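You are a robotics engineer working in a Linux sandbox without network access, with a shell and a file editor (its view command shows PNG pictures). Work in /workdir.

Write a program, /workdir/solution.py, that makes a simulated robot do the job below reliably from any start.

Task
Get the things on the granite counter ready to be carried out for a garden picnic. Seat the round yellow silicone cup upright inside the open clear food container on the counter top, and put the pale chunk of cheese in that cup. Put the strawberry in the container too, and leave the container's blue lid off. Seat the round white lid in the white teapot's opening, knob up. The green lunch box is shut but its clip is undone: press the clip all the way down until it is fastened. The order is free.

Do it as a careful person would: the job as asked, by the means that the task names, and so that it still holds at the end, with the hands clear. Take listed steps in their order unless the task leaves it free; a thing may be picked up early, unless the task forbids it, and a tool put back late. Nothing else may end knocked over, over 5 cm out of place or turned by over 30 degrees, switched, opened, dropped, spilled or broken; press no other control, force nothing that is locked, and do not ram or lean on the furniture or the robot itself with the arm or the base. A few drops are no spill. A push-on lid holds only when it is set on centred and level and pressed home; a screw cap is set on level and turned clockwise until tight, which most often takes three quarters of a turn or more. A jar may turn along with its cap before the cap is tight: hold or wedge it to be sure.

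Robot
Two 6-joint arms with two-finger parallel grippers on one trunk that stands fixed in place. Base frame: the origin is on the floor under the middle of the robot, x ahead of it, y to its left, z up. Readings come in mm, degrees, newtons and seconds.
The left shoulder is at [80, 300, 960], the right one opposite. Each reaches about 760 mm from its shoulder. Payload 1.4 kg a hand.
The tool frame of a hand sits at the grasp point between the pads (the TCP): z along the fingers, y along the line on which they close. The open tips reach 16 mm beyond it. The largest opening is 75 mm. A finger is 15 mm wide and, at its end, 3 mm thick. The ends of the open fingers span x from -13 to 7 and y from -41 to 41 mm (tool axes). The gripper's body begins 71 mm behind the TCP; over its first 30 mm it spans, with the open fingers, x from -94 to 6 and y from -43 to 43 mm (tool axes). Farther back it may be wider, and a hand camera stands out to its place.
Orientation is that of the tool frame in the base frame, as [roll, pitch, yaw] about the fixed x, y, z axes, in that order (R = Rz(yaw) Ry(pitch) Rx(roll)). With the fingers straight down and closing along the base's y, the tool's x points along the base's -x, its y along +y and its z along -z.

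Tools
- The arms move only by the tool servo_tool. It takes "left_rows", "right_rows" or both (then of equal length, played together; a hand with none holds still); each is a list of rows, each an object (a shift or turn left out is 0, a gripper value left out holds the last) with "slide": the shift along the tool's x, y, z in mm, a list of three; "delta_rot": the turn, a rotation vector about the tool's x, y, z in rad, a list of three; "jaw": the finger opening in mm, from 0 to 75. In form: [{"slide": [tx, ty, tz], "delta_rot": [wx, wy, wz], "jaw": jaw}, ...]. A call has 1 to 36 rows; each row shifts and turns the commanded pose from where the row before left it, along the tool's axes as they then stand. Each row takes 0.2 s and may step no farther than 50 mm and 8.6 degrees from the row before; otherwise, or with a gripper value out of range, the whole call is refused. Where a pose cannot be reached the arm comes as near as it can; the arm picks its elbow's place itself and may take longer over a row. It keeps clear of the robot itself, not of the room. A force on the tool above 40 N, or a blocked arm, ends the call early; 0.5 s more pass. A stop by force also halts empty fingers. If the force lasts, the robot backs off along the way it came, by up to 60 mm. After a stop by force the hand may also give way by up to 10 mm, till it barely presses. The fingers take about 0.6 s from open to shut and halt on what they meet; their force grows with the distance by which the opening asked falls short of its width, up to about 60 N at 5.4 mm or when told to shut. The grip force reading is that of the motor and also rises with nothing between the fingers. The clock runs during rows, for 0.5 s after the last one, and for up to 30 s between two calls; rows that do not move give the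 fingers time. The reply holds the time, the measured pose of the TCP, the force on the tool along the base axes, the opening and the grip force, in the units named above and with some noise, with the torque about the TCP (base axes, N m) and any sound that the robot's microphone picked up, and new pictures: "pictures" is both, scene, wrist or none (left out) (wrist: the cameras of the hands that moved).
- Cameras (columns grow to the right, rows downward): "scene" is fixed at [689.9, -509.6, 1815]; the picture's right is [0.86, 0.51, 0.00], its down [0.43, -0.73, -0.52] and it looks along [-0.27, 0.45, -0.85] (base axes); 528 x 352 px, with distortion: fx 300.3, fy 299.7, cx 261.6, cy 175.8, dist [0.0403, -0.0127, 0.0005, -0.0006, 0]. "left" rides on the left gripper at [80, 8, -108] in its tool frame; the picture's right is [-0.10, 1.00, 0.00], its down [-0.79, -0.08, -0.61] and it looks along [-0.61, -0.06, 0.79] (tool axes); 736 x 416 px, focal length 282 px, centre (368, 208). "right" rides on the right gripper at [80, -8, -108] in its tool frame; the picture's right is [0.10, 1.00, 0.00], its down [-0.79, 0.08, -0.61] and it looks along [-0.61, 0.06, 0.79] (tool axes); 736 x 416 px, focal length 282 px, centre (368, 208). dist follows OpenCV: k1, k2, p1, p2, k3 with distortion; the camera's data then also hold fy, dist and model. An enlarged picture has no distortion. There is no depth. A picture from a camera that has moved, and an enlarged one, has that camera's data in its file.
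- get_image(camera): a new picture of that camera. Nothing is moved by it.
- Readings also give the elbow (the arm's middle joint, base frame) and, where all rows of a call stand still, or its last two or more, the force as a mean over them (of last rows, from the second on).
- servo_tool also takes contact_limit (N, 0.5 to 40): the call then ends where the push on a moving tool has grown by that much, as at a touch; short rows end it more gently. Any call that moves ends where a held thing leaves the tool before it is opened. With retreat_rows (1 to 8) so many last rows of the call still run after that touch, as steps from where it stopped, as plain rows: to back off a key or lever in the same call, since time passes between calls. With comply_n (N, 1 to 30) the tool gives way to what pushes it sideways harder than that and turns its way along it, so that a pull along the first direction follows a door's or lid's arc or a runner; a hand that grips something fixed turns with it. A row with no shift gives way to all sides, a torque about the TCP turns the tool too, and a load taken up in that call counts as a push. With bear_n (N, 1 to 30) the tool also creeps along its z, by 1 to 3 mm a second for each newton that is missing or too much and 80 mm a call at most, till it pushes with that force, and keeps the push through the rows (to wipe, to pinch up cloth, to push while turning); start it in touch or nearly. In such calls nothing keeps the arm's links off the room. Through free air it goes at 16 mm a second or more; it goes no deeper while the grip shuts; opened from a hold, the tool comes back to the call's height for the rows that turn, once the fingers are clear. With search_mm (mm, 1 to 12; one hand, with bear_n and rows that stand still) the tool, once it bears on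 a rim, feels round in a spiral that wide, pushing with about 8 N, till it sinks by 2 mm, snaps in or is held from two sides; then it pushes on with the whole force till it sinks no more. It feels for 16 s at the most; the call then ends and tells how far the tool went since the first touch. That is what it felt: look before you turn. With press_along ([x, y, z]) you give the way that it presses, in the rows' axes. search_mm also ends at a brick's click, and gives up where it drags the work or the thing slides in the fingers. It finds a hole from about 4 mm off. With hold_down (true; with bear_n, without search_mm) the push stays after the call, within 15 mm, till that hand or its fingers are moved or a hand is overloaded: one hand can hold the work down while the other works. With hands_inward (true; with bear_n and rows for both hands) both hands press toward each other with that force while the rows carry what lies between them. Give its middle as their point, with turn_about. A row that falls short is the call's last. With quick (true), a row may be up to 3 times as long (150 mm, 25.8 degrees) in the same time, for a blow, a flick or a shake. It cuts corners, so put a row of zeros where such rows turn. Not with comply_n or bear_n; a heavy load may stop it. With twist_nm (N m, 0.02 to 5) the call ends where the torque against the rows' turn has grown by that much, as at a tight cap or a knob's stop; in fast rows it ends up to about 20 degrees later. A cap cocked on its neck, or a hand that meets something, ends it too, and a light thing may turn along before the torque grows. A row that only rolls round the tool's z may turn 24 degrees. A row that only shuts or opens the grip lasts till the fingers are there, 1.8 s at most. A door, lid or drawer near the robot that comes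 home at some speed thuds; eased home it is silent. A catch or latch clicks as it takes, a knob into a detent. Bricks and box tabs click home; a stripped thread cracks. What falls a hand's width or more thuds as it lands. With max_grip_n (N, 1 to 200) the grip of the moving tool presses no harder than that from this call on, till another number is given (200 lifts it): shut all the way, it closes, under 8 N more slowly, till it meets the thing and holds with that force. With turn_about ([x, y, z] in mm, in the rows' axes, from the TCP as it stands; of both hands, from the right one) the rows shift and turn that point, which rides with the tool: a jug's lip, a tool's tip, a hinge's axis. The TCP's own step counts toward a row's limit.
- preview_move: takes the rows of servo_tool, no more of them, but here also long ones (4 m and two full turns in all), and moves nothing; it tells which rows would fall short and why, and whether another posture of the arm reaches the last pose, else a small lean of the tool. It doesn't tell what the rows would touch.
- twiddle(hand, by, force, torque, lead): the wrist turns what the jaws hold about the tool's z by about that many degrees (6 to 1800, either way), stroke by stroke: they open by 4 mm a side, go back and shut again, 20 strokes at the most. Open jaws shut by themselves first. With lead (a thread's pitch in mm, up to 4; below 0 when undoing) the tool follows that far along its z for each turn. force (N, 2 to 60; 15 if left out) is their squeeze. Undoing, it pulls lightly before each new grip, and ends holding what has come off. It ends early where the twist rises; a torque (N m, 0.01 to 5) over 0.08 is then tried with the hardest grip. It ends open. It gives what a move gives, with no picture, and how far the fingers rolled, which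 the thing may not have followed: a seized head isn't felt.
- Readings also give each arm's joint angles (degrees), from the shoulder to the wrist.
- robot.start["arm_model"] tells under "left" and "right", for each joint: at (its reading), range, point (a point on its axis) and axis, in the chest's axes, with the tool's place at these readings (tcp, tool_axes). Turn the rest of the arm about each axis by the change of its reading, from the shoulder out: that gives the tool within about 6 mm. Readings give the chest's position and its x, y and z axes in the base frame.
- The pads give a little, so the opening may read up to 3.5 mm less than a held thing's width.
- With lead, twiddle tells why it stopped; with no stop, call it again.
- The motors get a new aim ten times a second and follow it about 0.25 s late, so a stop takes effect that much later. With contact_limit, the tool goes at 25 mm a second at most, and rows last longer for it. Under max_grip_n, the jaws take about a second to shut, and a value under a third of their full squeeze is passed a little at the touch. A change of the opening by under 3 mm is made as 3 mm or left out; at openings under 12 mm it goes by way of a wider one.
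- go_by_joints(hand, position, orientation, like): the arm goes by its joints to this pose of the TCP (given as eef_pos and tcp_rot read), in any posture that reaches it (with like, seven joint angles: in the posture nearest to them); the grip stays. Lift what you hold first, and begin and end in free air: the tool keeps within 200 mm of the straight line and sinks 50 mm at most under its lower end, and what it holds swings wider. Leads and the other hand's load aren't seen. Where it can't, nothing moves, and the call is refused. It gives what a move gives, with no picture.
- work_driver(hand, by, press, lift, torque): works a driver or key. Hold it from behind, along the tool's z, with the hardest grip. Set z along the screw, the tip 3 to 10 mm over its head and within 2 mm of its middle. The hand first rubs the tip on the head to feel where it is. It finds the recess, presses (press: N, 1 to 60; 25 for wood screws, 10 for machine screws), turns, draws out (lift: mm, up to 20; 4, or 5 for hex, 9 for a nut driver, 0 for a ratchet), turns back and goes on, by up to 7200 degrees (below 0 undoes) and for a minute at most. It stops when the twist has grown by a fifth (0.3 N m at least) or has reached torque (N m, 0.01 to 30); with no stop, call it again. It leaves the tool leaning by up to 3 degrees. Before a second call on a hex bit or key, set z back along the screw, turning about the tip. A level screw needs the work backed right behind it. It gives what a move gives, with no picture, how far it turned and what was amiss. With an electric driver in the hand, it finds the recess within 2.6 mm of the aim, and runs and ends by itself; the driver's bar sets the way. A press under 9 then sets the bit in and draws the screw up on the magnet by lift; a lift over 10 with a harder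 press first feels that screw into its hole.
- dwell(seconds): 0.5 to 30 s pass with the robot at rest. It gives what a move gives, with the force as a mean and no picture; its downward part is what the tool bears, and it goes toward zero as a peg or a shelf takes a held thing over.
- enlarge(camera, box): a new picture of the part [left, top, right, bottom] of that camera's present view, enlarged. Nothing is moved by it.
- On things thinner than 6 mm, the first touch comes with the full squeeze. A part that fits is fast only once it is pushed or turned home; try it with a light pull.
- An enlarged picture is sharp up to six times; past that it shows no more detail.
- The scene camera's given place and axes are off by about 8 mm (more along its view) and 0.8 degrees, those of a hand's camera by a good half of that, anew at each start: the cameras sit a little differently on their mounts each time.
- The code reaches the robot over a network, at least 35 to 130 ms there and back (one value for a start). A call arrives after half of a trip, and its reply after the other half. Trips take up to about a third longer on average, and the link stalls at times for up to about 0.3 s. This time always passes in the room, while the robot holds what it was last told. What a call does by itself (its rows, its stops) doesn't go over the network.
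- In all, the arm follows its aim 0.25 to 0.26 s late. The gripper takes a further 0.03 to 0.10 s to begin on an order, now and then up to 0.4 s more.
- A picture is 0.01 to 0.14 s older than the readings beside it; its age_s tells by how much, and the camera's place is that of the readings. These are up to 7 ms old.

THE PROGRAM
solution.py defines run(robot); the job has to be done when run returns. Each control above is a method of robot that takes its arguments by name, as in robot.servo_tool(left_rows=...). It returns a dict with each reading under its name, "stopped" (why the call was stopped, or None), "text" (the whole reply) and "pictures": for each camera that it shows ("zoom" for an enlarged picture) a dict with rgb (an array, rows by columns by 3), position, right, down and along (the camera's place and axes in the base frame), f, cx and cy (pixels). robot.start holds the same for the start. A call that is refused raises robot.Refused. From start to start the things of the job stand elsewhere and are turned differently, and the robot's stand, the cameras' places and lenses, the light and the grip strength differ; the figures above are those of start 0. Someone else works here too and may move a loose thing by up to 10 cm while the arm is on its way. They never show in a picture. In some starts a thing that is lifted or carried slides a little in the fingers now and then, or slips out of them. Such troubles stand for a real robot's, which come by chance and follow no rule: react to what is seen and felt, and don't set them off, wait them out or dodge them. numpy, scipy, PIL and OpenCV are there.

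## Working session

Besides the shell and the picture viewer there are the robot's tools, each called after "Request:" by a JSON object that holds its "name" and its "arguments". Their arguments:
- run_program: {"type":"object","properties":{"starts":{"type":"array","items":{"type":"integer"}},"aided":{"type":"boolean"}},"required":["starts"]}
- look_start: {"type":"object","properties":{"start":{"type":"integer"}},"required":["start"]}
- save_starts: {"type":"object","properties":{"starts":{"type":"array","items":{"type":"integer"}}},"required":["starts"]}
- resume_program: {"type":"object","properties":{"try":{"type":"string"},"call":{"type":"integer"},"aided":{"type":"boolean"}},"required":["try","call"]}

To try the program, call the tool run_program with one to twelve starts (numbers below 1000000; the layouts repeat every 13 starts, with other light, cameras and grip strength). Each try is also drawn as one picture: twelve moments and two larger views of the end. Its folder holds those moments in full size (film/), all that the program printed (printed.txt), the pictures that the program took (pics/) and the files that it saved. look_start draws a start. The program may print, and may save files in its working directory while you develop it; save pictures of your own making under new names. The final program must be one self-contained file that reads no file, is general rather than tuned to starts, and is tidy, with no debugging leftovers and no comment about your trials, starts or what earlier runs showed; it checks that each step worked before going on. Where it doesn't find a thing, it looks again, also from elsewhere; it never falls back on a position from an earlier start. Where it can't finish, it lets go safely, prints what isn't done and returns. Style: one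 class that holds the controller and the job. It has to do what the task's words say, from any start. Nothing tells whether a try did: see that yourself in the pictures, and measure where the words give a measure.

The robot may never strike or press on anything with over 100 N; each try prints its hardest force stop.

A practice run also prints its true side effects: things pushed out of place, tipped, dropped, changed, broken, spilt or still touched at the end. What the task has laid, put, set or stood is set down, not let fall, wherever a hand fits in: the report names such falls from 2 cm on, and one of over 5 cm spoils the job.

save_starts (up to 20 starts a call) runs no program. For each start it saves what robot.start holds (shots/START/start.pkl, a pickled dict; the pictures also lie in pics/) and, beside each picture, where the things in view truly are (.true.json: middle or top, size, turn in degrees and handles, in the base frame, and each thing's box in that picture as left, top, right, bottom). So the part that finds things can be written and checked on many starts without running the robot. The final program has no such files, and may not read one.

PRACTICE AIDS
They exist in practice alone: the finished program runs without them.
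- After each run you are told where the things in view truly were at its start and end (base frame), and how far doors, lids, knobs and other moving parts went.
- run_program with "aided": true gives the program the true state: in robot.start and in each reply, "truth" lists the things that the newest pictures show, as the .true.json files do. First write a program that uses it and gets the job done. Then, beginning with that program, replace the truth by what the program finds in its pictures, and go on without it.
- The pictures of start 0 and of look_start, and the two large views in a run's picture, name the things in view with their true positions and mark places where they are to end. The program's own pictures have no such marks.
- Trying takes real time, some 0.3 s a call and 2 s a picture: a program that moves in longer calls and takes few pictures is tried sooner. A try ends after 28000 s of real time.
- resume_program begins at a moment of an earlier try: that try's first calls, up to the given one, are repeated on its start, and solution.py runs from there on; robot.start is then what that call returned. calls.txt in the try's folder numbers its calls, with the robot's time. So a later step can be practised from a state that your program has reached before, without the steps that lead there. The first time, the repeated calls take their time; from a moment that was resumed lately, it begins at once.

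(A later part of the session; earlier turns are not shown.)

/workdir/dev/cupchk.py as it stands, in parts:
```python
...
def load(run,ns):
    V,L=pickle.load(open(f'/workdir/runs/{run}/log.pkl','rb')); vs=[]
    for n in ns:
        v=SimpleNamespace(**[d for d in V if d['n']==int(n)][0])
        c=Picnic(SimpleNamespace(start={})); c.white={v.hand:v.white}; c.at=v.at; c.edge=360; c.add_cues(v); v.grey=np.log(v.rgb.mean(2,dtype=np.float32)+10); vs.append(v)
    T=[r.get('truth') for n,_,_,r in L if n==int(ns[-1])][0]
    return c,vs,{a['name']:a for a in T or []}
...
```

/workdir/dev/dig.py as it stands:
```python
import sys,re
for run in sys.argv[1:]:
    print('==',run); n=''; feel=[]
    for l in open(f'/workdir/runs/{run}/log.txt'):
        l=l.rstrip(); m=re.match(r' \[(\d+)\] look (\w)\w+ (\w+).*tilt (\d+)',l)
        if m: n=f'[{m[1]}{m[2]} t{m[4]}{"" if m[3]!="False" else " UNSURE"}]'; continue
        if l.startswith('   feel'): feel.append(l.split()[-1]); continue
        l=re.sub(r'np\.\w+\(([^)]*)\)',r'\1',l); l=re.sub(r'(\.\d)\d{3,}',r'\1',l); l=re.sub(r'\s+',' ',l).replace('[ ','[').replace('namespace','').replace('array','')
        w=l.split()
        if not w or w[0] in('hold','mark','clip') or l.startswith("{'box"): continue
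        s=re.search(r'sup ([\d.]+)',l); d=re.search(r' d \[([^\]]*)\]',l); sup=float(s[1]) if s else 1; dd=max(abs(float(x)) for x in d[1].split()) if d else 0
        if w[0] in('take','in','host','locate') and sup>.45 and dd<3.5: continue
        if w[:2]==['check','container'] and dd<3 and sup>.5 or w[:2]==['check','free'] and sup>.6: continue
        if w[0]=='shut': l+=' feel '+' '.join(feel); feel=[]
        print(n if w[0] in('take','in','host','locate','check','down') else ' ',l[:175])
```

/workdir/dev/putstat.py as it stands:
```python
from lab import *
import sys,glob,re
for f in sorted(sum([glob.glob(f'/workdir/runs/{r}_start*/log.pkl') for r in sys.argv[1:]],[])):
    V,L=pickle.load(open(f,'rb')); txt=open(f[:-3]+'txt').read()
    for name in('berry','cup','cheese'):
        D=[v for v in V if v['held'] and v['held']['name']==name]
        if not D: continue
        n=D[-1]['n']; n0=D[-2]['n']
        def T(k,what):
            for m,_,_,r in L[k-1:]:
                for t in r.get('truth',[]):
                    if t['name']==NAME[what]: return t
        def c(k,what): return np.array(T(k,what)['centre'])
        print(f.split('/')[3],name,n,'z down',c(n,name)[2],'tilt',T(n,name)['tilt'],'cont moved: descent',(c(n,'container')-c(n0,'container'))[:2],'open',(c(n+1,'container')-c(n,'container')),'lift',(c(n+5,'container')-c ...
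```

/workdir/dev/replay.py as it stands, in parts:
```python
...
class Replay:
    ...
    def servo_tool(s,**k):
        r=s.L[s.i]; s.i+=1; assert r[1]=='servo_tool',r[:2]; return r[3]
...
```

Request:
{"name": "run_program", "arguments": {"starts": [40,41,42,43,44,45,47,50,51,64], "aided": true}}

```text
start 40: the program ran to its end; ended at 353 s after 179 calls; force stops 0; side effects: none; picture: runs/057_start40/film.png
truly, at the start (base frame, mm): muffin cup middle [635.0, 82.0, 930.0], turned -5.0 degrees; food container middle [617.0, -63.0, 943.0], turned 173.0 degrees; parmesan chunk middle [506.0, -62.0, 927.0], turned 11.0 degrees; strawberry middle [440.0, 66.0, 928.0], turned -36.0 degrees; teapot lid middle [515.0, -283.0, 934.0], turned -9.0 degrees; teapot middle [749.0, -286.0, 973.0], turned -57.0 degrees; lunch box clip middle [539.0, 252.0, 976.0], turned to 90.0 degrees (shut 0.0, open 90.0); dishwasher start button middle [426.0, -575.0, 835.0], slid to -0.0 (shut 0.0, open 3.0); lunch box middle [626.0, 252.0, 936.0], turned -90.0 degrees; lunch box lid middle [627.0, 254.0, 982.0], turned to -0.0 degrees (shut 0.0, open 105.0); narrow cabinet drawer middle [631.0, 137.0, 775.0], slid to 0.0 (shut 0.0, open 400.0); dishwasher door middle [455.0, -372.0, 489.0], turned to 0.0 degrees (shut 0.0, open 88.0)
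truly, at the end (base frame, mm): muffin cup middle [633.0, -74.0, 934.0], turned -35.0 degrees; food container middle [617.0, -63.0, 943.0], turned 173.0 degrees; parmesan chunk middle [633.0, -74.0, 951.0], turned -10.0 degrees; strawberry middle [596.0, -44.0, 932.0], turned -71.0 degrees; teapot lid middle [754.0, -289.0, 1043.0], turned -10.0 degrees; teapot middle [749.0, -286.0, 973.0], turned -56.0 degrees; lunch box clip middle [550.0, 252.0, 949.0], turned to 0.0 degrees (shut 0.0, open 90.0); dishwasher start button middle [426.0, -575.0, 835.0], slid to -0.0 (shut 0.0, open 3.0); lunch box lid middle [627.0, 254.0, 982.0], turned to -0.0 degrees (shut 0.0, open 105.0); lunch box middle [626.0, 252.0, 936.0], turned -90.0 degrees; toaster dial middle [660.0, 619.0, 961.0], turned to 120.0 degrees (shut 0.0, open 240.0)
truly, parts that move: lunch box clip turns from 0 (shut) to 90 (open) degrees: 90 at the start, -0 to 90 on the way, 0 at the end; dishwasher start button slides from 0 (shut) to 3 (open) mm: -0 at the start, -0 to -0 on the way, -0 at the end; lunch box lid turns from 0 (shut) to 105 (open) degrees: -0 at the start, -0 to -0 on the way, -0 at the end; narrow cabinet drawer slides from 0 (shut) to 400 (open) mm: 0 at the start, 0 to 0 on the way, 0 at the end; dishwasher door turns from 0 (shut) to 88 (open) degrees: 0 at the start, 0 to 0 on the way, 0 at the end; toaster dial turns from 0 (shut) to 240 (open) degrees: 120 at the start, 120 to 120 on the way, 120 at the end; toaster cancel button slides from 0 (shut) to 3 (open) mm: -0 at the start, -0 to -0 on the way, -0 at the end; garbage disposal switch turns from -24 (shut) to 24 (open) degrees: -24 at the start, -24 to -24 on the way, -24 at the end
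TROUBLE the cup is not where it was
END calls 179 cpu 62

start 41: the program ran to its end; ended at 382 s after 202 calls; force stops 0; side effects: strawberry broken; picture: runs/057_start41/film.png
truly, at the start (base frame, mm): muffin cup middle [481.0, 166.0, 930.0], turned -85.0 degrees; food container middle [579.0, -34.0, 943.0], turned 7.0 degrees; parmesan chunk middle [436.0, -98.0, 927.0], turned -79.0 degrees; strawberry middle [559.0, 67.0, 928.0], turned 6.0 degrees; teapot lid middle [467.0, -288.0, 934.0], turned 110.0 degrees; teapot middle [752.0, -237.0, 973.0], turned 20.0 degrees; lunch box clip middle [539.0, 264.0, 976.0], turned to 90.0 degrees (shut 0.0, open 90.0); dishwasher start button middle [426.0, -475.0, 835.0], slid to -0.0 (shut 0.0, open 3.0); lunch box middle [626.0, 264.0, 936.0], turned -90.0 degrees; lunch box lid middle [627.0, 266.0, 982.0], turned to -0.0 degrees (shut 0.0, open 105.0); narrow cabinet drawer middle [631.0, 237.0, 775.0], slid to 0.0 (shut 0.0, open 400.0); dishwasher door middle [455.0, -272.0, 489.0], turned to 0.0 degrees (shut 0.0, open 88.0)
truly, at the end (base frame, mm): muffin cup middle [583.0, -18.0, 934.0], turned -110.0 degrees; food container middle [581.0, -31.0, 943.0], turned 6.0 degrees; parmesan chunk middle [583.0, -17.0, 942.0], turned -65.0 degrees; strawberry middle [620.0, -48.0, 932.0], turned -4.0 degrees; teapot lid middle [756.0, -234.0, 1043.0], turned 131.0 degrees; teapot middle [752.0, -237.0, 973.0], turned 20.0 degrees; lunch box clip middle [550.0, 264.0, 949.0], turned to 0.0 degrees (shut 0.0, open 90.0); dishwasher start button middle [426.0, -475.0, 835.0], slid to -0.0 (shut 0.0, open 3.0); lunch box lid middle [627.0, 266.0, 982.0], turned to -0.0 degrees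 (shut 0.0, open 105.0); lunch box middle [626.0, 264.0, 936.0], turned -90.0 degrees
truly, parts that move: lunch box clip turns from 0 (shut) to 90 (open) degrees: 90 at the start, -0 to 90 on the way, 0 at the end; dishwasher start button slides from 0 (shut) to 3 (open) mm: -0 at the start, -0 to -0 on the way, -0 at the end; lunch box lid turns from 0 (shut) to 105 (open) degrees: -0 at the start, -0 to -0 on the way, -0 at the end; narrow cabinet drawer slides from 0 (shut) to 400 (open) mm: 0 at the start, 0 to 0 on the way, 0 at the end; dishwasher door turns from 0 (shut) to 88 (open) degrees: 0 at the start, 0 to 0 on the way, 0 at the end; toaster cancel button slides from 0 (shut) to 3 (open) mm: -0 at the start, -0 to -0 on the way, -0 at the end; garbage disposal switch turns from -24 (shut) to 24 (open) degrees: -24 at the start, -24 to -24 on the way, -24 at the end
END calls 202 cpu 63

start 42: the program ran to its end; ended at 452 s after 248 calls; force stops 1, the hardest at 43 N; side effects: none; picture: runs/057_start42/film.png
truly, at the start (base frame, mm): muffin cup middle [531.0, 244.0, 930.0], turned -18.0 degrees; food container middle [662.0, 124.0, 943.0], turned 115.0 degrees; parmesan chunk middle [520.0, 51.0, 927.0], turned -31.0 degrees; strawberry middle [467.0, 134.0, 928.0], turned 0.0 degrees; teapot lid middle [419.0, -221.0, 934.0], turned -2.0 degrees; teapot middle [679.0, -236.0, 973.0], turned -53.0 degrees; lunch box clip middle [591.0, 360.0, 976.0], turned to 90.0 degrees (shut 0.0, open 90.0); dishwasher start button middle [326.0, -275.0, 835.0], slid to -0.0 (shut 0.0, open 3.0); narrow cabinet drawer middle [531.0, 437.0, 775.0], slid to 0.0 (shut 0.0, open 400.0); lunch box lid middle [679.0, 362.0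, 982.0], turned to -0.0 degrees (shut 0.0, open 105.0); lunch box middle [678.0, 360.0, 936.0], turned -90.0 degrees
truly, at the end (base frame, mm): muffin cup middle [667.0, 107.0, 934.0], turned -20.0 degrees; food container middle [662.0, 124.0, 943.0], turned 115.0 degrees; parmesan chunk middle [667.0, 107.0, 950.0], turned -5.0 degrees; teapot lid middle [685.0, -243.0, 1043.0], turned 21.0 degrees; teapot middle [681.0, -238.0, 973.0], turned -50.0 degrees; lunch box clip middle [634.0, 363.0, 949.0], turned to 0.0 degrees (shut 0.0, open 90.0); lunch box lid middle [711.0, 364.0, 982.0], turned to -0.0 degrees (shut 0.0, open 105.0); lunch box middle [710.0, 361.0, 936.0], turned -91.0 degrees
truly, parts that move: lunch box clip turns from 0 (shut) to 90 (open) degrees: 90 at the start, 0 to 90 on the way, 0 at the end; dishwasher start button slides from 0 (shut) to 3 (open) mm: -0 at the start, -0 to -0 on the way, -0 at the end; narrow cabinet drawer slides from 0 (shut) to 400 (open) mm: 0 at the start, 0 to 0 on the way, 0 at the end; lunch box lid turns from 0 (shut) to 105 (open) degrees: -0 at the start, -0 to -0 on the way, -0 at the end; sink tip-out front turns from 0 (shut) to 38 (open) degrees: -0 at the start, -0 to -0 on the way, -0 at the end; garbage disposal switch turns from -24 (shut) to 24 (open) degrees: -24 at the start, -24 to -24 on the way, -24 at the end
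TROUBLE the lid did not stay where it was put
TROUBLE it did not click
END calls 248 cpu 71

start 43: the program ran to its end; ended at 690 s after 302 calls; force stops 0; side effects: none; picture: runs/057_start43/film.png
truly, at the start (base frame, mm): muffin cup middle [490.0, 100.0, 930.0], turned 100.0 degrees; food container middle [619.0, -80.0, 943.0], turned -85.0 degrees; parmesan chunk middle [432.0, -13.0, 927.0], turned 89.0 degrees; strawberry middle [509.0, -24.0, 928.0], turned 119.0 degrees; teapot lid middle [470.0, -195.0, 934.0], turned -55.0 degrees; teapot middle [698.0, -313.0, 973.0], turned -114.0 degrees; lunch box clip middle [539.0, 234.0, 976.0], turned to 90.0 degrees (shut 0.0, open 90.0); dishwasher start button middle [426.0, -475.0, 835.0], slid to -0.0 (shut 0.0, open 3.0); lunch box middle [626.0, 234.0, 936.0], turned -90.0 degrees; lunch box lid middle [627.0, 236.0, 982.0], turned to -0.0 degrees (shut 0.0, open 105.0); narrow cabinet drawer middle [631.0, 237.0, 775.0], slid to 0.0 (shut 0.0, open 400.0); dishwasher door middle [455.0, -272.0, 489.0], turned to 0.0 degrees (shut 0.0, open 88.0)
truly, at the end (base frame, mm): muffin cup middle [621.0, -64.0, 934.0], turned 80.0 degrees; food container middle [619.0, -80.0, 943.0], turned -85.0 degrees; parmesan chunk middle [620.0, -64.0, 950.0], turned 27.0 degrees; strawberry middle [650.0, -112.0, 932.0], turned 63.0 degrees; teapot lid middle [695.0, -319.0, 1043.0], turned -50.0 degrees; teapot middle [698.0, -318.0, 973.0], turned -108.0 degrees; lunch box clip middle [551.0, 234.0, 949.0], turned to 0.0 degrees (shut 0.0, open 90.0); dishwasher start button middle [426.0, -475.0, 835.0], slid to -0.0 (shut 0.0, open 3.0); lunch box lid middle [628.0, 236.0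, 982.0], turned to -0.0 degrees (shut 0.0, open 105.0); lunch box middle [627.0, 234.0, 936.0], turned -90.0 degrees
truly, parts that move: lunch box clip turns from 0 (shut) to 90 (open) degrees: 90 at the start, 0 to 90 on the way, 0 at the end; dishwasher start button slides from 0 (shut) to 3 (open) mm: -0 at the start, -0 to -0 on the way, -0 at the end; lunch box lid turns from 0 (shut) to 105 (open) degrees: -0 at the start, -0 to -0 on the way, -0 at the end; narrow cabinet drawer slides from 0 (shut) to 400 (open) mm: 0 at the start, 0 to 0 on the way, 0 at the end; dishwasher door turns from 0 (shut) to 88 (open) degrees: 0 at the start, 0 to 0 on the way, 0 at the end; toaster cancel button slides from 0 (shut) to 3 (open) mm: -0 at the start, -0 to -0 on the way, -0 at the end; garbage disposal switch turns from -24 (shut) to 24 (open) degrees: -24 at the start, -24 to -24 on the way, -24 at the end
TROUBLE the lid did not stay where it was put
TROUBLE the lid did not stay where it was put
TROUBLE the lid did not stay where it was put
END calls 302 cpu 91

start 44: the program ran to its end; ended at 373 s after 197 calls; force stops 3, the hardest at 47 N; side effects: none; picture: runs/057_start44/film.png
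truly, at the start (base frame, mm): muffin cup middle [650.0, 190.0, 930.0], turned 46.0 degrees; food container middle [616.0, 47.0, 943.0], turned -161.0 degrees; parmesan chunk middle [454.0, 131.0, 927.0], turned -176.0 degrees; strawberry middle [453.0, 232.0, 928.0], turned -64.0 degrees; teapot lid middle [507.0, -127.0, 934.0], turned -154.0 degrees; teapot middle [650.0, -166.0, 973.0], turned -90.0 degrees; lunch box clip middle [539.0, 370.0, 976.0], turned to 90.0 degrees (shut 0.0, open 90.0); dishwasher start button middle [426.0, -325.0, 835.0], slid to -0.0 (shut 0.0, open 3.0); lunch box middle [626.0, 370.0, 936.0], turned -90.0 degrees; lunch box lid middle [627.0, 372.0, 982.0], turned to -0.0 degrees (shut 0.0, open 105.0); narrow cabinet drawer middle [631.0, 387.0, 775.0], slid to 0.0 (shut 0.0, open 400.0)
truly, at the end (base frame, mm): muffin cup middle [639.0, 46.0, 934.0], turned 12.0 degrees; food container middle [616.0, 47.0, 943.0], turned -161.0 degrees; parmesan chunk middle [638.0, 45.0, 950.0], turned 155.0 degrees; strawberry middle [577.0, 35.0, 929.0], turned -162.0 degrees; teapot lid middle [652.0, -167.0, 1043.0], turned -162.0 degrees; teapot middle [650.0, -167.0, 973.0], turned -90.0 degrees; lunch box clip middle [577.0, 372.0, 949.0], turned to 0.0 degrees (shut 0.0, open 90.0); dishwasher start button middle [426.0, -325.0, 835.0], slid to -0.0 (shut 0.0, open 3.0); lunch box lid middle [654.0, 373.0, 982.0], turned to -0.0 degrees (shut 0.0, open 105.0); lunch box middle [653.0, 371.0, 936.0], turned -90.0 degrees
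truly, parts that move: lunch box clip turns from 0 (shut) to 90 (open) degrees: 90 at the start, -0 to 90 on the way, 0 at the end; dishwasher start button slides from 0 (shut) to 3 (open) mm: -0 at the start, -0 to -0 on the way, -0 at the end; lunch box lid turns from 0 (shut) to 105 (open) degrees: -0 at the start, -0 to -0 on the way, -0 at the end; narrow cabinet drawer slides from 0 (shut) to 400 (open) mm: 0 at the start, 0 to 0 on the way, 0 at the end; garbage disposal switch turns from -24 (shut) to 24 (open) degrees: -24 at the start, -24 to -24 on the way, -24 at the end; toaster cancel button slides from 0 (shut) to 3 (open) mm: -0 at the start, -0 to -0 on the way, -0 at the end
TROUBLE it did not click
TROUBLE it did not click
END calls 197 cpu 72

start 45: the program ran to its end; ended at 295 s after 160 calls; force stops 0; side effects: none; picture: runs/057_start45/film.png
truly, at the start (base frame, mm): muffin cup middle [601.0, 159.0, 930.0], turned 20.0 degrees; food container middle [552.0, 43.0, 943.0], turned -8.0 degrees; parmesan chunk middle [415.0, 53.0, 927.0], turned 166.0 degrees; strawberry middle [408.0, 195.0, 928.0], turned -22.0 degrees; teapot lid middle [467.0, -99.0, 934.0], turned 7.0 degrees; teapot middle [682.0, -249.0, 973.0], turned 25.0 degrees; lunch box clip middle [489.0, 367.0, 976.0], turned to 90.0 degrees (shut 0.0, open 90.0); dishwasher start button middle [376.0, -325.0, 835.0], slid to -0.0 (shut 0.0, open 3.0); lunch box middle [576.0, 367.0, 936.0], turned -90.0 degrees; lunch box lid middle [577.0, 369.0, 982.0], turned to -0.0 degrees (shut 0.0, open 105.0); narrow cabinet drawer middle [581.0, 387.0, 775.0], slid to 0.0 (shut 0.0, open 400.0); dishwasher door middle [405.0, -122.0, 489.0], turned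 to 0.0 degrees (shut 0.0, open 88.0)
truly, at the end (base frame, mm): muffin cup middle [569.0, 39.0, 934.0], turned -28.0 degrees; food container middle [554.0, 43.0, 943.0], turned -8.0 degrees; parmesan chunk middle [569.0, 39.0, 948.0], turned 151.0 degrees; strawberry middle [513.0, 34.0, 929.0], turned -9.0 degrees; teapot lid middle [688.0, -248.0, 1043.0], turned -4.0 degrees; teapot middle [682.0, -249.0, 973.0], turned 25.0 degrees; lunch box clip middle [501.0, 367.0, 949.0], turned to 0.0 degrees (shut 0.0, open 90.0); lunch box lid middle [578.0, 369.0, 982.0], turned to -0.0 degrees (shut 0.0, open 105.0); lunch box middle [577.0, 367.0, 936.0], turned -90.0 degrees
truly, parts that move: lunch box clip turns from 0 (shut) to 90 (open) degrees: 90 at the start, 0 to 90 on the way, 0 at the end; dishwasher start button slides from 0 (shut) to 3 (open) mm: -0 at the start, -0 to -0 on the way, -0 at the end; lunch box lid turns from 0 (shut) to 105 (open) degrees: -0 at the start, -0 to -0 on the way, -0 at the end; narrow cabinet drawer slides from 0 (shut) to 400 (open) mm: 0 at the start, 0 to 0 on the way, 0 at the end; dishwasher door turns from 0 (shut) to 88 (open) degrees: 0 at the start, 0 to 0 on the way, 0 at the end; garbage disposal switch turns from -24 (shut) to 24 (open) degrees: -24 at the start, -24 to -24 on the way, -24 at the end; toaster cancel button slides from 0 (shut) to 3 (open) mm: -0 at the start, -0 to -0 on the way, -0 at the end
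END calls 160 cpu 54

start 47: the program ran to its end; ended at 397 s after 196 calls; force stops 0; side effects: strawberry broken; picture: runs/057_start47/film.png
truly, at the start (base frame, mm): muffin cup middle [537.0, 102.0, 930.0], turned -162.0 degrees; food container middle [544.0, -44.0, 943.0], turned -4.0 degrees; parmesan chunk middle [404.0, 82.0, 927.0], turned 52.0 degrees; strawberry middle [426.0, 133.0, 928.0], turned 108.0 degrees; teapot lid middle [504.0, -328.0, 934.0], turned -173.0 degrees; teapot middle [686.0, -284.0, 973.0], turned -62.0 degrees; lunch box clip middle [489.0, 291.0, 976.0], turned to 90.0 degrees (shut 0.0, open 90.0); dishwasher start button middle [376.0, -525.0, 835.0], slid to -0.0 (shut 0.0, open 3.0); lunch box middle [576.0, 291.0, 936.0], turned -90.0 degrees; lunch box lid middle [577.0, 293.0, 982.0], turned to -0.0 degrees (shut 0.0, open 105.0); narrow cabinet drawer middle [581.0, 187.0, 775.0], slid to 0.0 (shut 0.0, open 400.0); dishwasher door middle [405.0, -322.0, 489.0], turned to 0.0 degrees (shut 0.0, open 88.0)
truly, at the end (base frame, mm): muffin cup middle [558.0, -50.0, 934.0], turned 134.0 degrees; food container middle [562.0, -42.0, 943.0], turned 3.0 degrees; parmesan chunk middle [561.0, -50.0, 944.0], turned 16.0 degrees; strawberry middle [540.0, -13.0, 933.0], turned 100.0 degrees; teapot lid middle [691.0, -287.0, 1043.0], turned -171.0 degrees; teapot middle [686.0, -284.0, 973.0], turned -62.0 degrees; lunch box clip middle [500.0, 291.0, 949.0], turned to 0.0 degrees (shut 0.0, open 90.0); lunch box lid middle [577.0, 293.0, 982.0], turned to -0.0 degrees (shut 0.0, open 105.0); dishwasher start button middle [376.0, -525.0, 835.0], slid to -0.0 (shut 0.0, open 3.0); lunch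 box middle [576.0, 291.0, 936.0], turned -90.0 degrees; toaster dial middle [610.0, 669.0, 961.0], turned to 120.0 degrees (shut 0.0, open 240.0); toaster lever middle [705.0, 635.0, 1023.0], slid to -0.0 (shut 0.0, open 60.0)
truly, parts that move: lunch box clip turns from 0 (shut) to 90 (open) degrees: 90 at the start, -0 to 90 on the way, 0 at the end; dishwasher start button slides from 0 (shut) to 3 (open) mm: -0 at the start, -0 to -0 on the way, -0 at the end; lunch box lid turns from 0 (shut) to 105 (open) degrees: -0 at the start, -0 to -0 on the way, -0 at the end; narrow cabinet drawer slides from 0 (shut) to 400 (open) mm: 0 at the start, 0 to 0 on the way, 0 at the end; dishwasher door turns from 0 (shut) to 88 (open) degrees: 0 at the start, 0 to 0 on the way, 0 at the end; toaster dial turns from 0 (shut) to 240 (open) degrees: 120 at the start, 120 to 120 on the way, 120 at the end; toaster lever slides from 0 (shut) to 60 (open) mm: -0 at the start, -0 to -0 on the way, -0 at the end; toaster cancel button slides from 0 (shut) to 3 (open) mm: -0 at the start, -0 to -0 on the way, -0 at the end
TROUBLE the cup is not where it was
END calls 196 cpu 63

start 50: the program ran to its end; ended at 340 s after 191 calls; force stops 0; side effects: none; picture: runs/057_start50/film.png
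truly, at the start (base frame, mm): muffin cup middle [516.0, 189.0, 930.0], turned -91.0 degrees; food container middle [576.0, 64.0, 943.0], turned -79.0 degrees; parmesan chunk middle [526.0, -71.0, 927.0], turned 74.0 degrees; strawberry middle [412.0, 180.0, 928.0], turned -48.0 degrees; teapot lid middle [420.0, -165.0, 934.0], turned 12.0 degrees; teapot middle [694.0, -266.0, 973.0], turned -162.0 degrees; lunch box clip middle [489.0, 360.0, 976.0], turned to 90.0 degrees (shut 0.0, open 90.0); dishwasher start button middle [376.0, -325.0, 835.0], slid to -0.0 (shut 0.0, open 3.0); lunch box middle [576.0, 360.0, 936.0], turned -90.0 degrees; lunch box lid middle [577.0, 362.0, 982.0], turned to -0.0 degrees (shut 0.0, open 105.0); narrow cabinet drawer middle [581.0, 387.0, 775.0], slid to 0.0 (shut 0.0, open 400.0); dishwasher door middle [405.0, -122.0, 489.0], turned to 0.0 degrees (shut 0.0, open 88.0)
truly, at the end (base frame, mm): muffin cup middle [574.0, 80.0, 934.0], turned -83.0 degrees; food container middle [576.0, 65.0, 943.0], turned -79.0 degrees; parmesan chunk middle [573.0, 78.0, 948.0], turned 126.0 degrees; strawberry middle [599.0, 50.0, 932.0], turned -56.0 degrees; teapot lid middle [692.0, -265.0, 1043.0], turned -1.0 degrees; teapot middle [694.0, -267.0, 973.0], turned -161.0 degrees; lunch box clip middle [508.0, 361.0, 949.0], turned to 0.0 degrees (shut 0.0, open 90.0); lunch box lid middle [585.0, 363.0, 982.0], turned to -0.0 degrees (shut 0.0, open 105.0); lunch box middle [584.0, 361.0, 936.0], turned -90.0 degrees; narrow cabinet drawer middle [581.0, 387.0, 775.0], slid to 0.0 (shut 0.0, open 400.0)
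truly, parts that move: lunch box clip turns from 0 (shut) to 90 (open) degrees: 90 at the start, 0 to 90 on the way, 0 at the end; dishwasher start button slides from 0 (shut) to 3 (open) mm: -0 at the start, -0 to -0 on the way, -0 at the end; lunch box lid turns from 0 (shut) to 105 (open) degrees: -0 at the start, -0 to -0 on the way, -0 at the end; narrow cabinet drawer slides from 0 (shut) to 400 (open) mm: 0 at the start, 0 to 0 on the way, 0 at the end; dishwasher door turns from 0 (shut) to 88 (open) degrees: 0 at the start, 0 to 0 on the way, 0 at the end; double wall cupboard right door turns from 0 (shut) to 105 (open) degrees: 0 at the start, 0 to 0 on the way, 0 at the end; garbage disposal switch turns from -24 (shut) to 24 (open) degrees: -24 at the start, -24 to -24 on the way, -24 at the end
END calls 191 cpu 50

start 51: the program ran to its end; ended at 549 s after 289 calls; force stops 0; side effects: none; picture: runs/057_start51/film.png
truly, at the start (base frame, mm): muffin cup middle [577.0, 188.0, 930.0], turned 142.0 degrees; food container middle [726.0, -9.0, 943.0], turned -11.0 degrees; parmesan chunk middle [602.0, 15.0, 927.0], turned 77.0 degrees; strawberry middle [629.0, 105.0, 928.0], turned -16.0 degrees; teapot lid middle [570.0, -153.0, 934.0], turned 100.0 degrees; teapot middle [721.0, -330.0, 973.0], turned 4.0 degrees; lunch box clip middle [639.0, 319.0, 976.0], turned to 90.0 degrees (shut 0.0, open 90.0); dishwasher start button middle [526.0, -275.0, 835.0], slid to -0.0 (shut 0.0, open 3.0); lunch box middle [726.0, 319.0, 936.0], turned -90.0 degrees; lunch box lid middle [727.0, 321.0, 982.0], turned to -0.0 degrees (shut 0.0, open 105.0); narrow cabinet drawer middle [731.0, 437.0, 775.0], slid to 0.0 (shut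 0.0, open 400.0)
truly, at the end (base frame, mm): muffin cup middle [708.0, -9.0, 934.0], turned 91.0 degrees; food container middle [707.0, 4.0, 943.0], turned -12.0 degrees; parmesan chunk middle [709.0, -9.0, 944.0], turned 87.0 degrees; strawberry middle [674.0, 17.0, 932.0], turned -39.0 degrees; teapot lid middle [726.0, -331.0, 1043.0], turned 114.0 degrees; teapot middle [721.0, -330.0, 973.0], turned 4.0 degrees; lunch box clip middle [651.0, 319.0, 949.0], turned to -0.0 degrees (shut 0.0, open 90.0); dishwasher start button middle [526.0, -275.0, 835.0], slid to -0.0 (shut 0.0, open 3.0); lunch box lid middle [727.0, 321.0, 982.0], turned to -0.0 degrees (shut 0.0, open 105.0); lunch box middle [727.0, 319.0, 936.0], turned -90.0 degrees
truly, parts that move: lunch box clip turns from 0 (shut) to 90 (open) degrees: 90 at the start, -0 to 90 on the way, -0 at the end; dishwasher start button slides from 0 (shut) to 3 (open) mm: -0 at the start, -0 to -0 on the way, -0 at the end; lunch box lid turns from 0 (shut) to 105 (open) degrees: -0 at the start, -0 to -0 on the way, -0 at the end; narrow cabinet drawer slides from 0 (shut) to 400 (open) mm: 0 at the start, 0 to 0 on the way, 0 at the end; garbage disposal switch turns from -24 (shut) to 24 (open) degrees: -24 at the start, -24 to -24 on the way, -24 at the end; dishwasher door turns from 0 (shut) to 88 (open) degrees: 0 at the start, 0 to 0 on the way, 0 at the end
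TROUBLE the fingers missed the lid
END calls 289 cpu 97

start 64: the program ran to its end; ended at 524 s after 278 calls; force stops 1, the hardest at 48 N; side effects: none; picture: runs/057_start64/film.png
truly, at the start (base frame, mm): muffin cup middle [577.0, 188.0, 930.0], turned 142.0 degrees; food container middle [726.0, -9.0, 943.0], turned -11.0 degrees; parmesan chunk middle [602.0, 15.0, 927.0], turned 77.0 degrees; strawberry middle [629.0, 105.0, 928.0], turned -16.0 degrees; teapot lid middle [570.0, -153.0, 934.0], turned 100.0 degrees; teapot middle [721.0, -330.0, 973.0], turned 4.0 degrees; lunch box clip middle [639.0, 319.0, 976.0], turned to 90.0 degrees (shut 0.0, open 90.0); dishwasher start button middle [526.0, -275.0, 835.0], slid to -0.0 (shut 0.0, open 3.0); lunch box middle [726.0, 319.0, 936.0], turned -90.0 degrees; lunch box lid middle [727.0, 321.0, 982.0], turned to -0.0 degrees (shut 0.0, open 105.0); narrow cabinet drawer middle [731.0, 437.0, 775.0], slid to 0.0 (shut 0.0, open 400.0)
truly, at the end (base frame, mm): muffin cup middle [731.0, 0.0, 934.0], turned 108.0 degrees; food container middle [708.0, 4.0, 943.0], turned -13.0 degrees; parmesan chunk middle [732.0, 0.0, 946.0], turned 121.0 degrees; strawberry middle [673.0, 34.0, 929.0], turned 161.0 degrees; teapot lid middle [729.0, -329.0, 1043.0], turned 94.0 degrees; teapot middle [722.0, -331.0, 973.0], turned 5.0 degrees; lunch box clip middle [673.0, 319.0, 949.0], turned to 0.0 degrees (shut 0.0, open 90.0); dishwasher start button middle [526.0, -275.0, 835.0], slid to -0.0 (shut 0.0, open 3.0); lunch box lid middle [750.0, 322.0, 982.0], turned to -0.0 degrees (shut 0.0, open 105.0)
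truly, parts that move: lunch box clip turns from 0 (shut) to 90 (open) degrees: 90 at the start, -0 to 90 on the way, 0 at the end; dishwasher start button slides from 0 (shut) to 3 (open) mm: -0 at the start, -0 to -0 on the way, -0 at the end; lunch box lid turns from 0 (shut) to 105 (open) degrees: -0 at the start, -0 to 0.1 on the way, -0 at the end; narrow cabinet drawer slides from 0 (shut) to 400 (open) mm: 0 at the start, 0 to 0 on the way, 0 at the end; garbage disposal switch turns from -24 (shut) to 24 (open) degrees: -24 at the start, -24 to -24 on the way, -24 at the end; dishwasher door turns from 0 (shut) to 88 (open) degrees: 0 at the start, 0 to 0 on the way, 0 at the end
TROUBLE it did not click
END calls 278 cpu 96
```

```bash
cd /workdir/dev; for s in 41 47; do python3 dig.py 057_start$s | sed -n '/berry (/,/cheese (/p' | grep -v "in hand berry"; done; python3 putstat.py 057 | grep -v berry| sort -k2,2 -k6,6n | cut -c5-140; grep -h "shut berry" ../runs/05[027]*/log.txt | awk '{print $4,$5}' | tr '\n' ';'
```

```text
  berry (risk=6.3, hand='left', pinch=18, yaw=350.0, goal=([561.2, -47.1, 931.7, -5.7, 2.3, -2.2]))
  relay 5.1 [532.8 79.1 916. 0. 0. 3.2]
   shut berry gap 23.8 12.7 TRUE [559. 68. 928.] 7.0 22 feel 
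   put risk 5.0 [34.8 -19.4 7.2]
[92l t55]  down berry [618.3 -49.3 932.2] [-0.2 -7.2 -16.3] d [0.8 1. -0.5] sup 0.00 gap 22.3 4.5 TRUE [617. -49. 937.] 1.0 29
[101l t39]  check berry [622.4 -52.2 928.6] [0. 0. -16.9] d [3.6 -2.4 0. ] sup 0.87 fill 0.37 TRUE [619. -49. 932.] -3.0 23
  cup (risk=3.9, hand='right', pinch=15, yaw=270.0, goal=([574.7, -32. , 925.7, -4.7, 2.8, -95.3]))
   shut cup gap 5.0 7.4 TRUE [481. 164. 931.] -84.0 3 feel 
[116r t42]  in hand cup [479.7 160.6 965.3] [2.1 -2. -89.9] d [-0.1 -1.8 4. ] sup 0.62 fill 0.75 gap 5.0 7.4 TRUE [480. 162. 964.] -84.0 4
   put risk 3.7 [1.4 7.4 9.8]
[124r t40]  down cup [580.8 -27.6 937.6] [-4.5 4.4 -117.2] d [-1.8 -0.4 -1.4] sup 0.00 gap 5.2 7.5 TRUE [580. -27. 937.] -111.0 4
[136r t29]  check cup [585.3 -18.5 932.2] [0. 0. -118.4] d [3.7 8.3 0. ] sup 0.78 fill 0.92 TRUE [582. -16. 936.] -115.0 7
  cheese (risk=1.2, hand='right', pinch=52, yaw=100.6, goal=([584.3, -18.9, 939.8, 2.7, -3.5, 127.1]))
  berry (risk=3.0, hand='right', pinch=14, yaw=50.0, goal=([516.1, -51.5, 924.4, -1.1, 7.8, 4.7]))
   shut berry gap 23.4 4.7 TRUE [427. 132. 928.] 108.0 23 feel 
   put risk 2.9 [24.4 -20.4 15.6]
[88r t36]  down berry [522.7 -27.3 941.3] [8. 8. 27.9] d [0.8 0.6 0.4] sup 0.00 gap 23.4 5.0 TRUE [525. -25. 942.] 82.0 33
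[99r t24]  check berry [530.8 -18.7 925.6] [0. 0. 28.] d [10.2 6.9 -3. ] sup 0.87 fill 0.81 TRUE [531. -14. 933.] 96.0 39
  cup (risk=1.8, hand='left', pinch=13, yaw=220.0, goal=([561.2, -58.9, 923.1, -2.1, 1.5, -176.4]))
[104l t39]  take cup [629.1 99.3 929.2] [0. 0. 220.] d [94. 0.1 0. ] sup 0.63 fill 0.91 TRUE [631. 102. 930.] -161.0 0
  TROUBLE the cup is not where it was
[110l t43]  locate cup [629.5 99.3 929.2] [0. 0. 0.] d [94.2 0.3 0. ] sup 0.78 TRUE [631. 102. 930.] -161.0 0
  cup (risk=2.6, hand='left', pinch=17, yaw=240.0, goal=([559.5, -57.5, 924. , -3.2, 3.1, -152.3]))
   shut cup gap 5.2 5.9 TRUE [631. 100. 932.] -161.0 3 feel 
[121l t47]  in hand cup [628.3 99.2 968.1] [-0.8 -1.6 -119.4] d [-1.8 -0.8 3.8] sup 0.73 fill 0.71 gap 5.2 6.6 TRUE [631. 100. 967.] -160.0 3
   put risk 3.1 [-19.4 6. 9. ]
[128l t47]  down cup [563.8 -56. 938.6] [0. 5.2 -180. ] d [-0.1 -1.7 0.5] sup 0.00 gap 5.2 7.5 TRUE [562. -55. 937.] 138.0 5
[139r t19]  check container [544. -47.9 942.8] [0. 0. 183.] d [0.5 -0.7 0. ] sup 0.34 TRUE [562. -42. 943.] 3.0 0
[139r t19]  check cup [562.4 -57.3 932.2] [0. 0. -180.] d [-0. -1.3 0. ] sup 0.97 fill 0.93 TRUE [562. -54. 934.] 142.0 0
  cheese (risk=0.8, hand='right', pinch=16, yaw=52.5, goal=([563.2, -57.3, 940.3, -3.8, 0.7, 17.7]))
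start45 cheese 143 z down 949.0 tilt 3 cont moved: descent [0. 0.] open [0. 0. 0.] lift [0. 0.] thing after [ 0.  0. -1.] 2
start43 cheese 284 z down 950.0 tilt 5 cont moved: descent [0. 0.] open [0. 0. 0.] lift [0. 0.] thing after [0. 0. 0.] 6
start44 cheese 153 z down 951.0 tilt 8 cont moved: descent [0. 0.] open [0. 0. 0.] lift [0. 0.] thing after [ 1.  0. -1.] 6
start40 cheese 161 z down 952.0 tilt 6 cont moved: descent [0. 0.] open [0. 0. 0.] lift [0. 0.] thing after [ 1.  0. -1.] 4
start41 cheese 184 z down 953.0 tilt 17 cont moved: descent [0. 0.] open [0. 0. 0.] lift [0. 0.] thing after [ -3.  -2. -11.] 42
start42 cheese 217 z down 953.0 tilt 10 cont moved: descent [0. 0.] open [0. 0. 0.] lift [0. 0.] thing after [ 0. -1. -3.] 12
start51 cheese 249 z down 957.0 tilt 6 cont moved: descent [0. 0.] open [0. 0. 0.] lift [0. 0.] thing after [ 0.  0. -6.] 7
start47 cheese 171 z down 958.0 tilt 10 cont moved: descent [0. 0.] open [0. 0. 0.] lift [0. 0.] thing after [-25.  -1. -14.] 77
start50 cheese 173 z down 958.0 tilt 14 cont moved: descent [0. 0.] open [0. 0. 0.] lift [0. 0.] thing after [  0.  -3. -10.] 24
start64 cheese 225 z down 958.0 tilt 7 cont moved: descent [0. 0.] open [0. 0. 0.] lift [0. 0.] thing after [  5.   2. -12.] 27
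start41 cup 130 z down 937.0 tilt 4 cont moved: descent [1. 1.] open [1. 2. 0.] lift [0. 0.] thing after [ 2. 11. -1.] 7
start45 cup 115 z down 937.0 tilt 2 cont moved: descent [2. 0.] open [0. 0. 0.] lift [0. 0.] thing after [ 0. -1. -3.] 0
start47 cup 132 z down 937.0 tilt 5 cont moved: descent [21.  0.] open [-3.  2.  0.] lift [0. 0.] thing after [ 0.  1. -3.] 0
start44 cup 122 z down 938.0 tilt 5 cont moved: descent [0. 0.] open [0. 0. 0.] lift [0. 0.] thing after [ 3.  2. -4.] 0
start40 cup 130 z down 939.0 tilt 7 cont moved: descent [0. 0.] open [0. 0. 0.] lift [0. 0.] thing after [-1. -3. -5.] 0
start43 cup 253 z down 941.0 tilt 2 cont moved: descent [0. 0.] open [0. 0. 0.] lift [0. 0.] thing after [ 1. -1. -7.] 0
start51 cup 219 z down 941.0 tilt 3 cont moved: descent [0. 0.] open [0. 0. 0.] lift [0. 0.] thing after [ 2. -1. -7.] 0
start42 cup 184 z down 942.0 tilt 5 cont moved: descent [0. 0.] open [0. 0. 0.] lift [0. 0.] thing after [ 1. -1. -8.] 0
start50 cup 136 z down 946.0 tilt 2 cont moved: descent [0. 1.] open [0. 0. 0.] lift [0. 0.] thing after [ -1.  -1. -12.] 0
start64 cup 192 z down 946.0 tilt 12 cont moved: descent [0. 0.] open [0. 0. 0.] lift [0. 1.] thing after [  2.   1. -12.] 0
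27.8 1.2;27.2 1.7;27.2 1.3;25.9 5.1;27.5 2.9;28.3 1.4;25.8 4.3;24.3 17.4;27.1 1.1;24.7 4.0;24.8 4.1;25.1 4.8;27.2 1.7;27.0 0.9;27.2 2.2;23.8 12.7;25.7 3.5;27.0 1.4;27.2 1.1;27.5 2.8;23.4 4.7;28.2 1.5;28.1 1.0;25.8 5.1;27.0 2.3;25.7 4.6;
```

```bash
cd /workdir/dev; grep -h "feel\|shut berry" ../runs/040_start{3,5}/printed.txt ../runs/039_*/printed.txt 2>/dev/null | head -40 | tr '\n' ';' | cut -c1-1500; echo; python3 - <<'E'
from lab import *
for run in('057_start47','057_start41'):
    V,L=pickle.load(open(f'/workdir/runs/{run}/log.pkl','rb'))
    for n,name,kw,r in L:
        if kw.get('max_grip_n')==1.5: print(run,n,[k for k in kw],r['t'],[x[3].get('t') for x in L[n-4:n-1]],[(x[3].get('right_finger_gap'),x[3].get('left_finger_gap'),x[3].get('right_gripper_force'),x[3].get('left_gripper_force')) for x in L[n-4:n+4] if x[1]=='servo_tool'])
E
```

```text
   shut berry gap 26.4 2.0 TRUE [467. 135. 928.] 0.0 23;   shut berry gap 22.2 5.5 TRUE [509. 140. 928.] -12.0 23;   shut berry gap 23.2 2.0 TRUE [392.  71. 928.] -31.0 23;   shut berry gap 21.8 5.7 TRUE [503. 108. 928.] -12.0 22;   shut berry gap 21.8 5.5 TRUE [453. 233. 928.] -64.0 23;   shut berry gap 22.6 2.4 TRUE [525.  20. 928.] -65.0 23;

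057_start47 77 ['right_rows', 'max_grip_n'] 157.5 [152.7, 153.5, None] [(51.8, 11.9, 0.1, 0.0), (51.8, 11.9, 0.0, 0.1), (23.4, 11.9, 4.7, 0.2), (23.4, 11.9, 5.4, 0.0), (23.4, 11.9, 4.8, 0.0), (23.4, 11.9, 5.0, 0.0)]
057_start41 82 ['left_rows', 'max_grip_n'] 187.8 [183.1, 183.8, None] [(32.6, 52.0, 0.0, 0.1), (32.6, 52.0, 0.0, 0.0), (32.6, 23.8, 0.2, 12.7), (32.6, 22.3, 0.1, 4.5), (32.6, 22.3, 0.0, 4.7), (32.6, 22.3, 0.0, 4.8)]
```

```bash
cat > /workdir/solution.py <<'E'
import numpy as np
def run(robot):
    def j(v,n=3,**k):
        r=robot.servo_tool(right_rows=[{'jaw':v}]+[{}]*n,**k); return f"{r['right_finger_gap']:.1f}/{r['right_gripper_force']:.1f}"
    for cap in (200,1.5):
        j(36,max_grip_n=cap)
        for t in (31,29,28,27,26.5):
            out=[]
            for k in range(5):
                j(36,1); out.append(j(t))
            print(cap,t,*out)
    for t in (26,25.5):
        out=[]
        for k in range(5):
            j(36,1); out.append(j(t))
        print(cap,t,*out)
    j(45)
E
```

```text
(no output)
```

Request:
{"name": "resume_program", "arguments": {"try": "057_start47", "call": 76, "aided": true}}

```text
start 47: the program ran to its end; ended at 338 s after 123 calls; force stops 0; side effects: strawberry broken; picture: runs/058_start47/film.png
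truly, at the start (base frame, mm): muffin cup middle [537.0, 102.0, 930.0], turned -162.0 degrees; food container middle [544.0, -44.0, 943.0], turned -4.0 degrees; parmesan chunk middle [404.0, 82.0, 927.0], turned 52.0 degrees; strawberry middle [426.0, 133.0, 928.0], turned 108.0 degrees; teapot lid middle [504.0, -328.0, 934.0], turned -173.0 degrees; teapot middle [686.0, -284.0, 973.0], turned -62.0 degrees; lunch box clip middle [489.0, 291.0, 976.0], turned to 90.0 degrees (shut 0.0, open 90.0); dishwasher start button middle [376.0, -525.0, 835.0], slid to -0.0 (shut 0.0, open 3.0); lunch box middle [576.0, 291.0, 936.0], turned -90.0 degrees; lunch box lid middle [577.0, 293.0, 982.0], turned to -0.0 degrees (shut 0.0, open 105.0); narrow cabinet drawer middle [581.0, 187.0, 775.0], slid to 0.0 (shut 0.0, open 400.0); dishwasher door middle [405.0, -322.0, 489.0], turned to 0.0 degrees (shut 0.0, open 88.0)
truly, at the end (base frame, mm): muffin cup middle [537.0, 102.0, 930.0], turned -162.0 degrees; food container middle [544.0, -44.0, 943.0], turned -4.0 degrees; parmesan chunk middle [404.0, 82.0, 927.0], turned 52.0 degrees; strawberry middle [427.0, 132.0, 928.0], turned 108.0 degrees; teapot lid middle [691.0, -287.0, 1043.0], turned -171.0 degrees; teapot middle [686.0, -284.0, 973.0], turned -62.0 degrees; lunch box clip middle [489.0, 291.0, 976.0], turned to 90.0 degrees (shut 0.0, open 90.0); lunch box middle [576.0, 291.0, 936.0], turned -90.0 degrees; lunch box lid middle [577.0, 293.0, 982.0], turned to -0.0 degrees (shut 0.0, open 105.0); narrow cabinet drawer middle [581.0, 187.0, 775.0], slid to 0.0 (shut 0.0, open 400.0); lid middle [720.0, -19.0, 919.0], turned -90.0 degrees; toaster dial middle [610.0, 669.0, 961.0], turned to 120.0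 degrees (shut 0.0, open 240.0); toaster lever middle [705.0, 635.0, 1023.0], slid to -0.0 (shut 0.0, open 60.0)
truly, parts that move: lunch box clip turns from 0 (shut) to 90 (open) degrees: 90 at the start, 90 to 90 on the way, 90 at the end; dishwasher start button slides from 0 (shut) to 3 (open) mm: -0 at the start, -0 to -0 on the way, -0 at the end; lunch box lid turns from 0 (shut) to 105 (open) degrees: -0 at the start, -0 to -0 on the way, -0 at the end; narrow cabinet drawer slides from 0 (shut) to 400 (open) mm: 0 at the start, 0 to 0 on the way, 0 at the end; dishwasher door turns from 0 (shut) to 88 (open) degrees: 0 at the start, 0 to 0 on the way, 0 at the end; toaster dial turns from 0 (shut) to 240 (open) degrees: 120 at the start, 120 to 120 on the way, 120 at the end; toaster lever slides from 0 (shut) to 60 (open) mm: -0 at the start, -0 to -0 on the way, -0 at the end; garbage disposal switch turns from -24 (shut) to 24 (open) degrees: -24 at the start, -24 to -24 on the way, -24 at the end
200 31 30.8/0.0 30.8/0.1 30.8/0.1 30.8/0.1 30.8/0.0
200 29 28.7/0.0 28.7/0.0 28.7/0.1 28.7/0.1 28.7/0.0
200 28 27.6/0.0 27.6/0.1 28.0/0.1 28.0/0.1 28.0/0.1
200 27 26.9/0.0 26.9/0.8 26.9/0.6 27.3/0.4 27.3/0.5
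200 26.5 26.6/1.5 26.6/1.1 26.6/0.1 26.6/0.0 26.6/0.1
1.5 31 31.8/0.1 31.8/0.1 31.8/0.1 31.8/0.1 31.8/0.0
1.5 29 29.7/0.0 28.7/0.2 28.7/0.0 28.7/0.1 28.7/0.1
1.5 28 28.7/0.1 28.7/0.1 26.6/0.1 28.7/0.0 28.7/0.1
1.5 27 26.6/0.1 25.5/0.1 25.5/0.1 26.6/0.0 26.6/0.0
1.5 26.5 25.5/0.0 25.5/0.1 26.6/0.0 25.5/0.1 25.5/0.1
1.5 26 26.6/0.1 25.5/0.1 25.5/0.0 25.5/0.0 25.5/0.0
1.5 25.5 25.5/0.0 23.8/0.0 25.5/0.1 25.5/0.1 23.8/0.0
```

```bash
cat > /workdir/solution.py <<'E'
import numpy as np,cv2
def run(robot):
    ims=[]
    def j(v,n=3,**k):
        r=robot.servo_tool(right_rows=[{'jaw':v}]+[{}]*n,**k); 
        return f"{r['right_finger_gap']:.1f}/{r['right_gripper_force']:.1f}"+''.join(l for l in r['text'].split('\n') if l.startswith('heard'))
    def size(full=False):
        r=robot.enlarge(camera='right',box=[288,105,448,195]); im=r['pictures']['zoom']['rgb']; ims.append(im)
        f=np.log(im+8.); m=(f[...,0]-f[...,1]>.6); t=[t for t in r['truth'] if t['name']=='strawberry'][0]
        cols=np.flatnonzero(m.sum(0)>3); return t if full else (int(np.ptp(cols)),int(cols.mean()),t['centre'],t.get('size'),t['yaw'],t['tilt'])
    print(size(True)); j(36,max_grip_n=200); print(size())
    for t in (27,27,26.5,26.5,26.5,26,26,25.5):
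        a=j(t); j(36,1); print(t,a,size())
    cv2.imwrite('z.png',np.vstack([np.hstack([cv2.resize(i,(368,208)) for i in ims[k:k+3]]) for k in (1,4,7)])[...,::-1])
    j(45)
E
```

```text
(no output)
```

Request:
{"name": "resume_program", "arguments": {"try": "057_start47", "call": 76, "aided": true}}

```text
start 47: the program ran to its end; ended at 182 s after 28 calls; force stops 0; side effects: none; picture: runs/059_start47/film.png
truly, at the start (base frame, mm): muffin cup middle [537.0, 102.0, 930.0], turned -162.0 degrees; food container middle [544.0, -44.0, 943.0], turned -4.0 degrees; parmesan chunk middle [404.0, 82.0, 927.0], turned 52.0 degrees; strawberry middle [426.0, 133.0, 928.0], turned 108.0 degrees; teapot lid middle [504.0, -328.0, 934.0], turned -173.0 degrees; teapot middle [686.0, -284.0, 973.0], turned -62.0 degrees; lunch box clip middle [489.0, 291.0, 976.0], turned to 90.0 degrees (shut 0.0, open 90.0); dishwasher start button middle [376.0, -525.0, 835.0], slid to -0.0 (shut 0.0, open 3.0); lunch box middle [576.0, 291.0, 936.0], turned -90.0 degrees; lunch box lid middle [577.0, 293.0, 982.0], turned to -0.0 degrees (shut 0.0, open 105.0); narrow cabinet drawer middle [581.0, 187.0, 775.0], slid to 0.0 (shut 0.0, open 400.0); dishwasher door middle [405.0, -322.0, 489.0], turned to 0.0 degrees (shut 0.0, open 88.0)
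truly, at the end (base frame, mm): muffin cup middle [537.0, 102.0, 930.0], turned -162.0 degrees; food container middle [544.0, -44.0, 943.0], turned -4.0 degrees; parmesan chunk middle [404.0, 82.0, 927.0], turned 52.0 degrees; strawberry middle [427.0, 132.0, 928.0], turned 108.0 degrees; teapot lid middle [691.0, -287.0, 1043.0], turned -171.0 degrees; teapot middle [686.0, -284.0, 973.0], turned -62.0 degrees; lunch box clip middle [489.0, 291.0, 976.0], turned to 90.0 degrees (shut 0.0, open 90.0); lunch box middle [576.0, 291.0, 936.0], turned -90.0 degrees; lunch box lid middle [577.0, 293.0, 982.0], turned to -0.0 degrees (shut 0.0, open 105.0); narrow cabinet drawer middle [581.0, 187.0, 775.0], slid to 0.0 (shut 0.0, open 400.0); lid middle [720.0, -19.0, 919.0], turned -90.0 degrees; toaster dial middle [610.0, 669.0, 961.0], turned to 120.0 degrees (shut 0.0, open 240.0); toaster lever middle [705.0, 635.0, 1023.0], slid to -0.0 (shut 0.0, open 60.0)
truly, parts that move: lunch box clip turns from 0 (shut) to 90 (open) degrees: 90 at the start, 90 to 90 on the way, 90 at the end; dishwasher start button slides from 0 (shut) to 3 (open) mm: -0 at the start, -0 to -0 on the way, -0 at the end; lunch box lid turns from 0 (shut) to 105 (open) degrees: -0 at the start, -0 to -0 on the way, -0 at the end; narrow cabinet drawer slides from 0 (shut) to 400 (open) mm: 0 at the start, 0 to 0 on the way, 0 at the end; dishwasher door turns from 0 (shut) to 88 (open) degrees: 0 at the start, 0 to 0 on the way, 0 at the end; toaster dial turns from 0 (shut) to 240 (open) degrees: 120 at the start, 120 to 120 on the way, 120 at the end; toaster lever slides from 0 (shut) to 60 (open) mm: -0 at the start, -0 to -0 on the way, -0 at the end
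{'name': 'strawberry', 'centre': [426.0, 133.0, 928.0], 'size': [29.0, 29.0, 33.0], 'yaw': 108.0, 'tilt': 23, 'foot_top_z': [906.0, 951.0]}
(116, 416, [426.0, 133.0, 928.0], [29.0, 29.0, 33.0], 108.0, 23)
27 26.9/0.9 (108, 417, [427.0, 133.0, 928.0], [29.0, 29.0, 33.0], 108.0, 23)
27 26.9/0.3 (107, 417, [427.0, 133.0, 928.0], [29.0, 29.0, 33.0], 108.0, 23)
26.5 26.2/1.2 (103, 419, [427.0, 133.0, 928.0], [29.0, 29.0, 33.0], 108.0, 23)
26.5 26.6/1.6 (105, 419, [427.0, 133.0, 928.0], [29.0, 29.0, 33.0], 108.0, 23)
26.5 26.6/0.6 (103, 418, [427.0, 132.0, 928.0], [29.0, 29.0, 33.0], 108.0, 23)
26 26.2/2.3 (103, 418, [427.0, 132.0, 928.0], [29.0, 29.0, 33.0], 108.0, 23)
26 26.2/2.0 (103, 418, [427.0, 132.0, 928.0], [29.0, 29.0, 33.0], 108.0, 23)
25.5 25.9/3.1 (102, 419, [427.0, 132.0, 928.0], [29.0, 29.0, 33.0], 108.0, 23)
```

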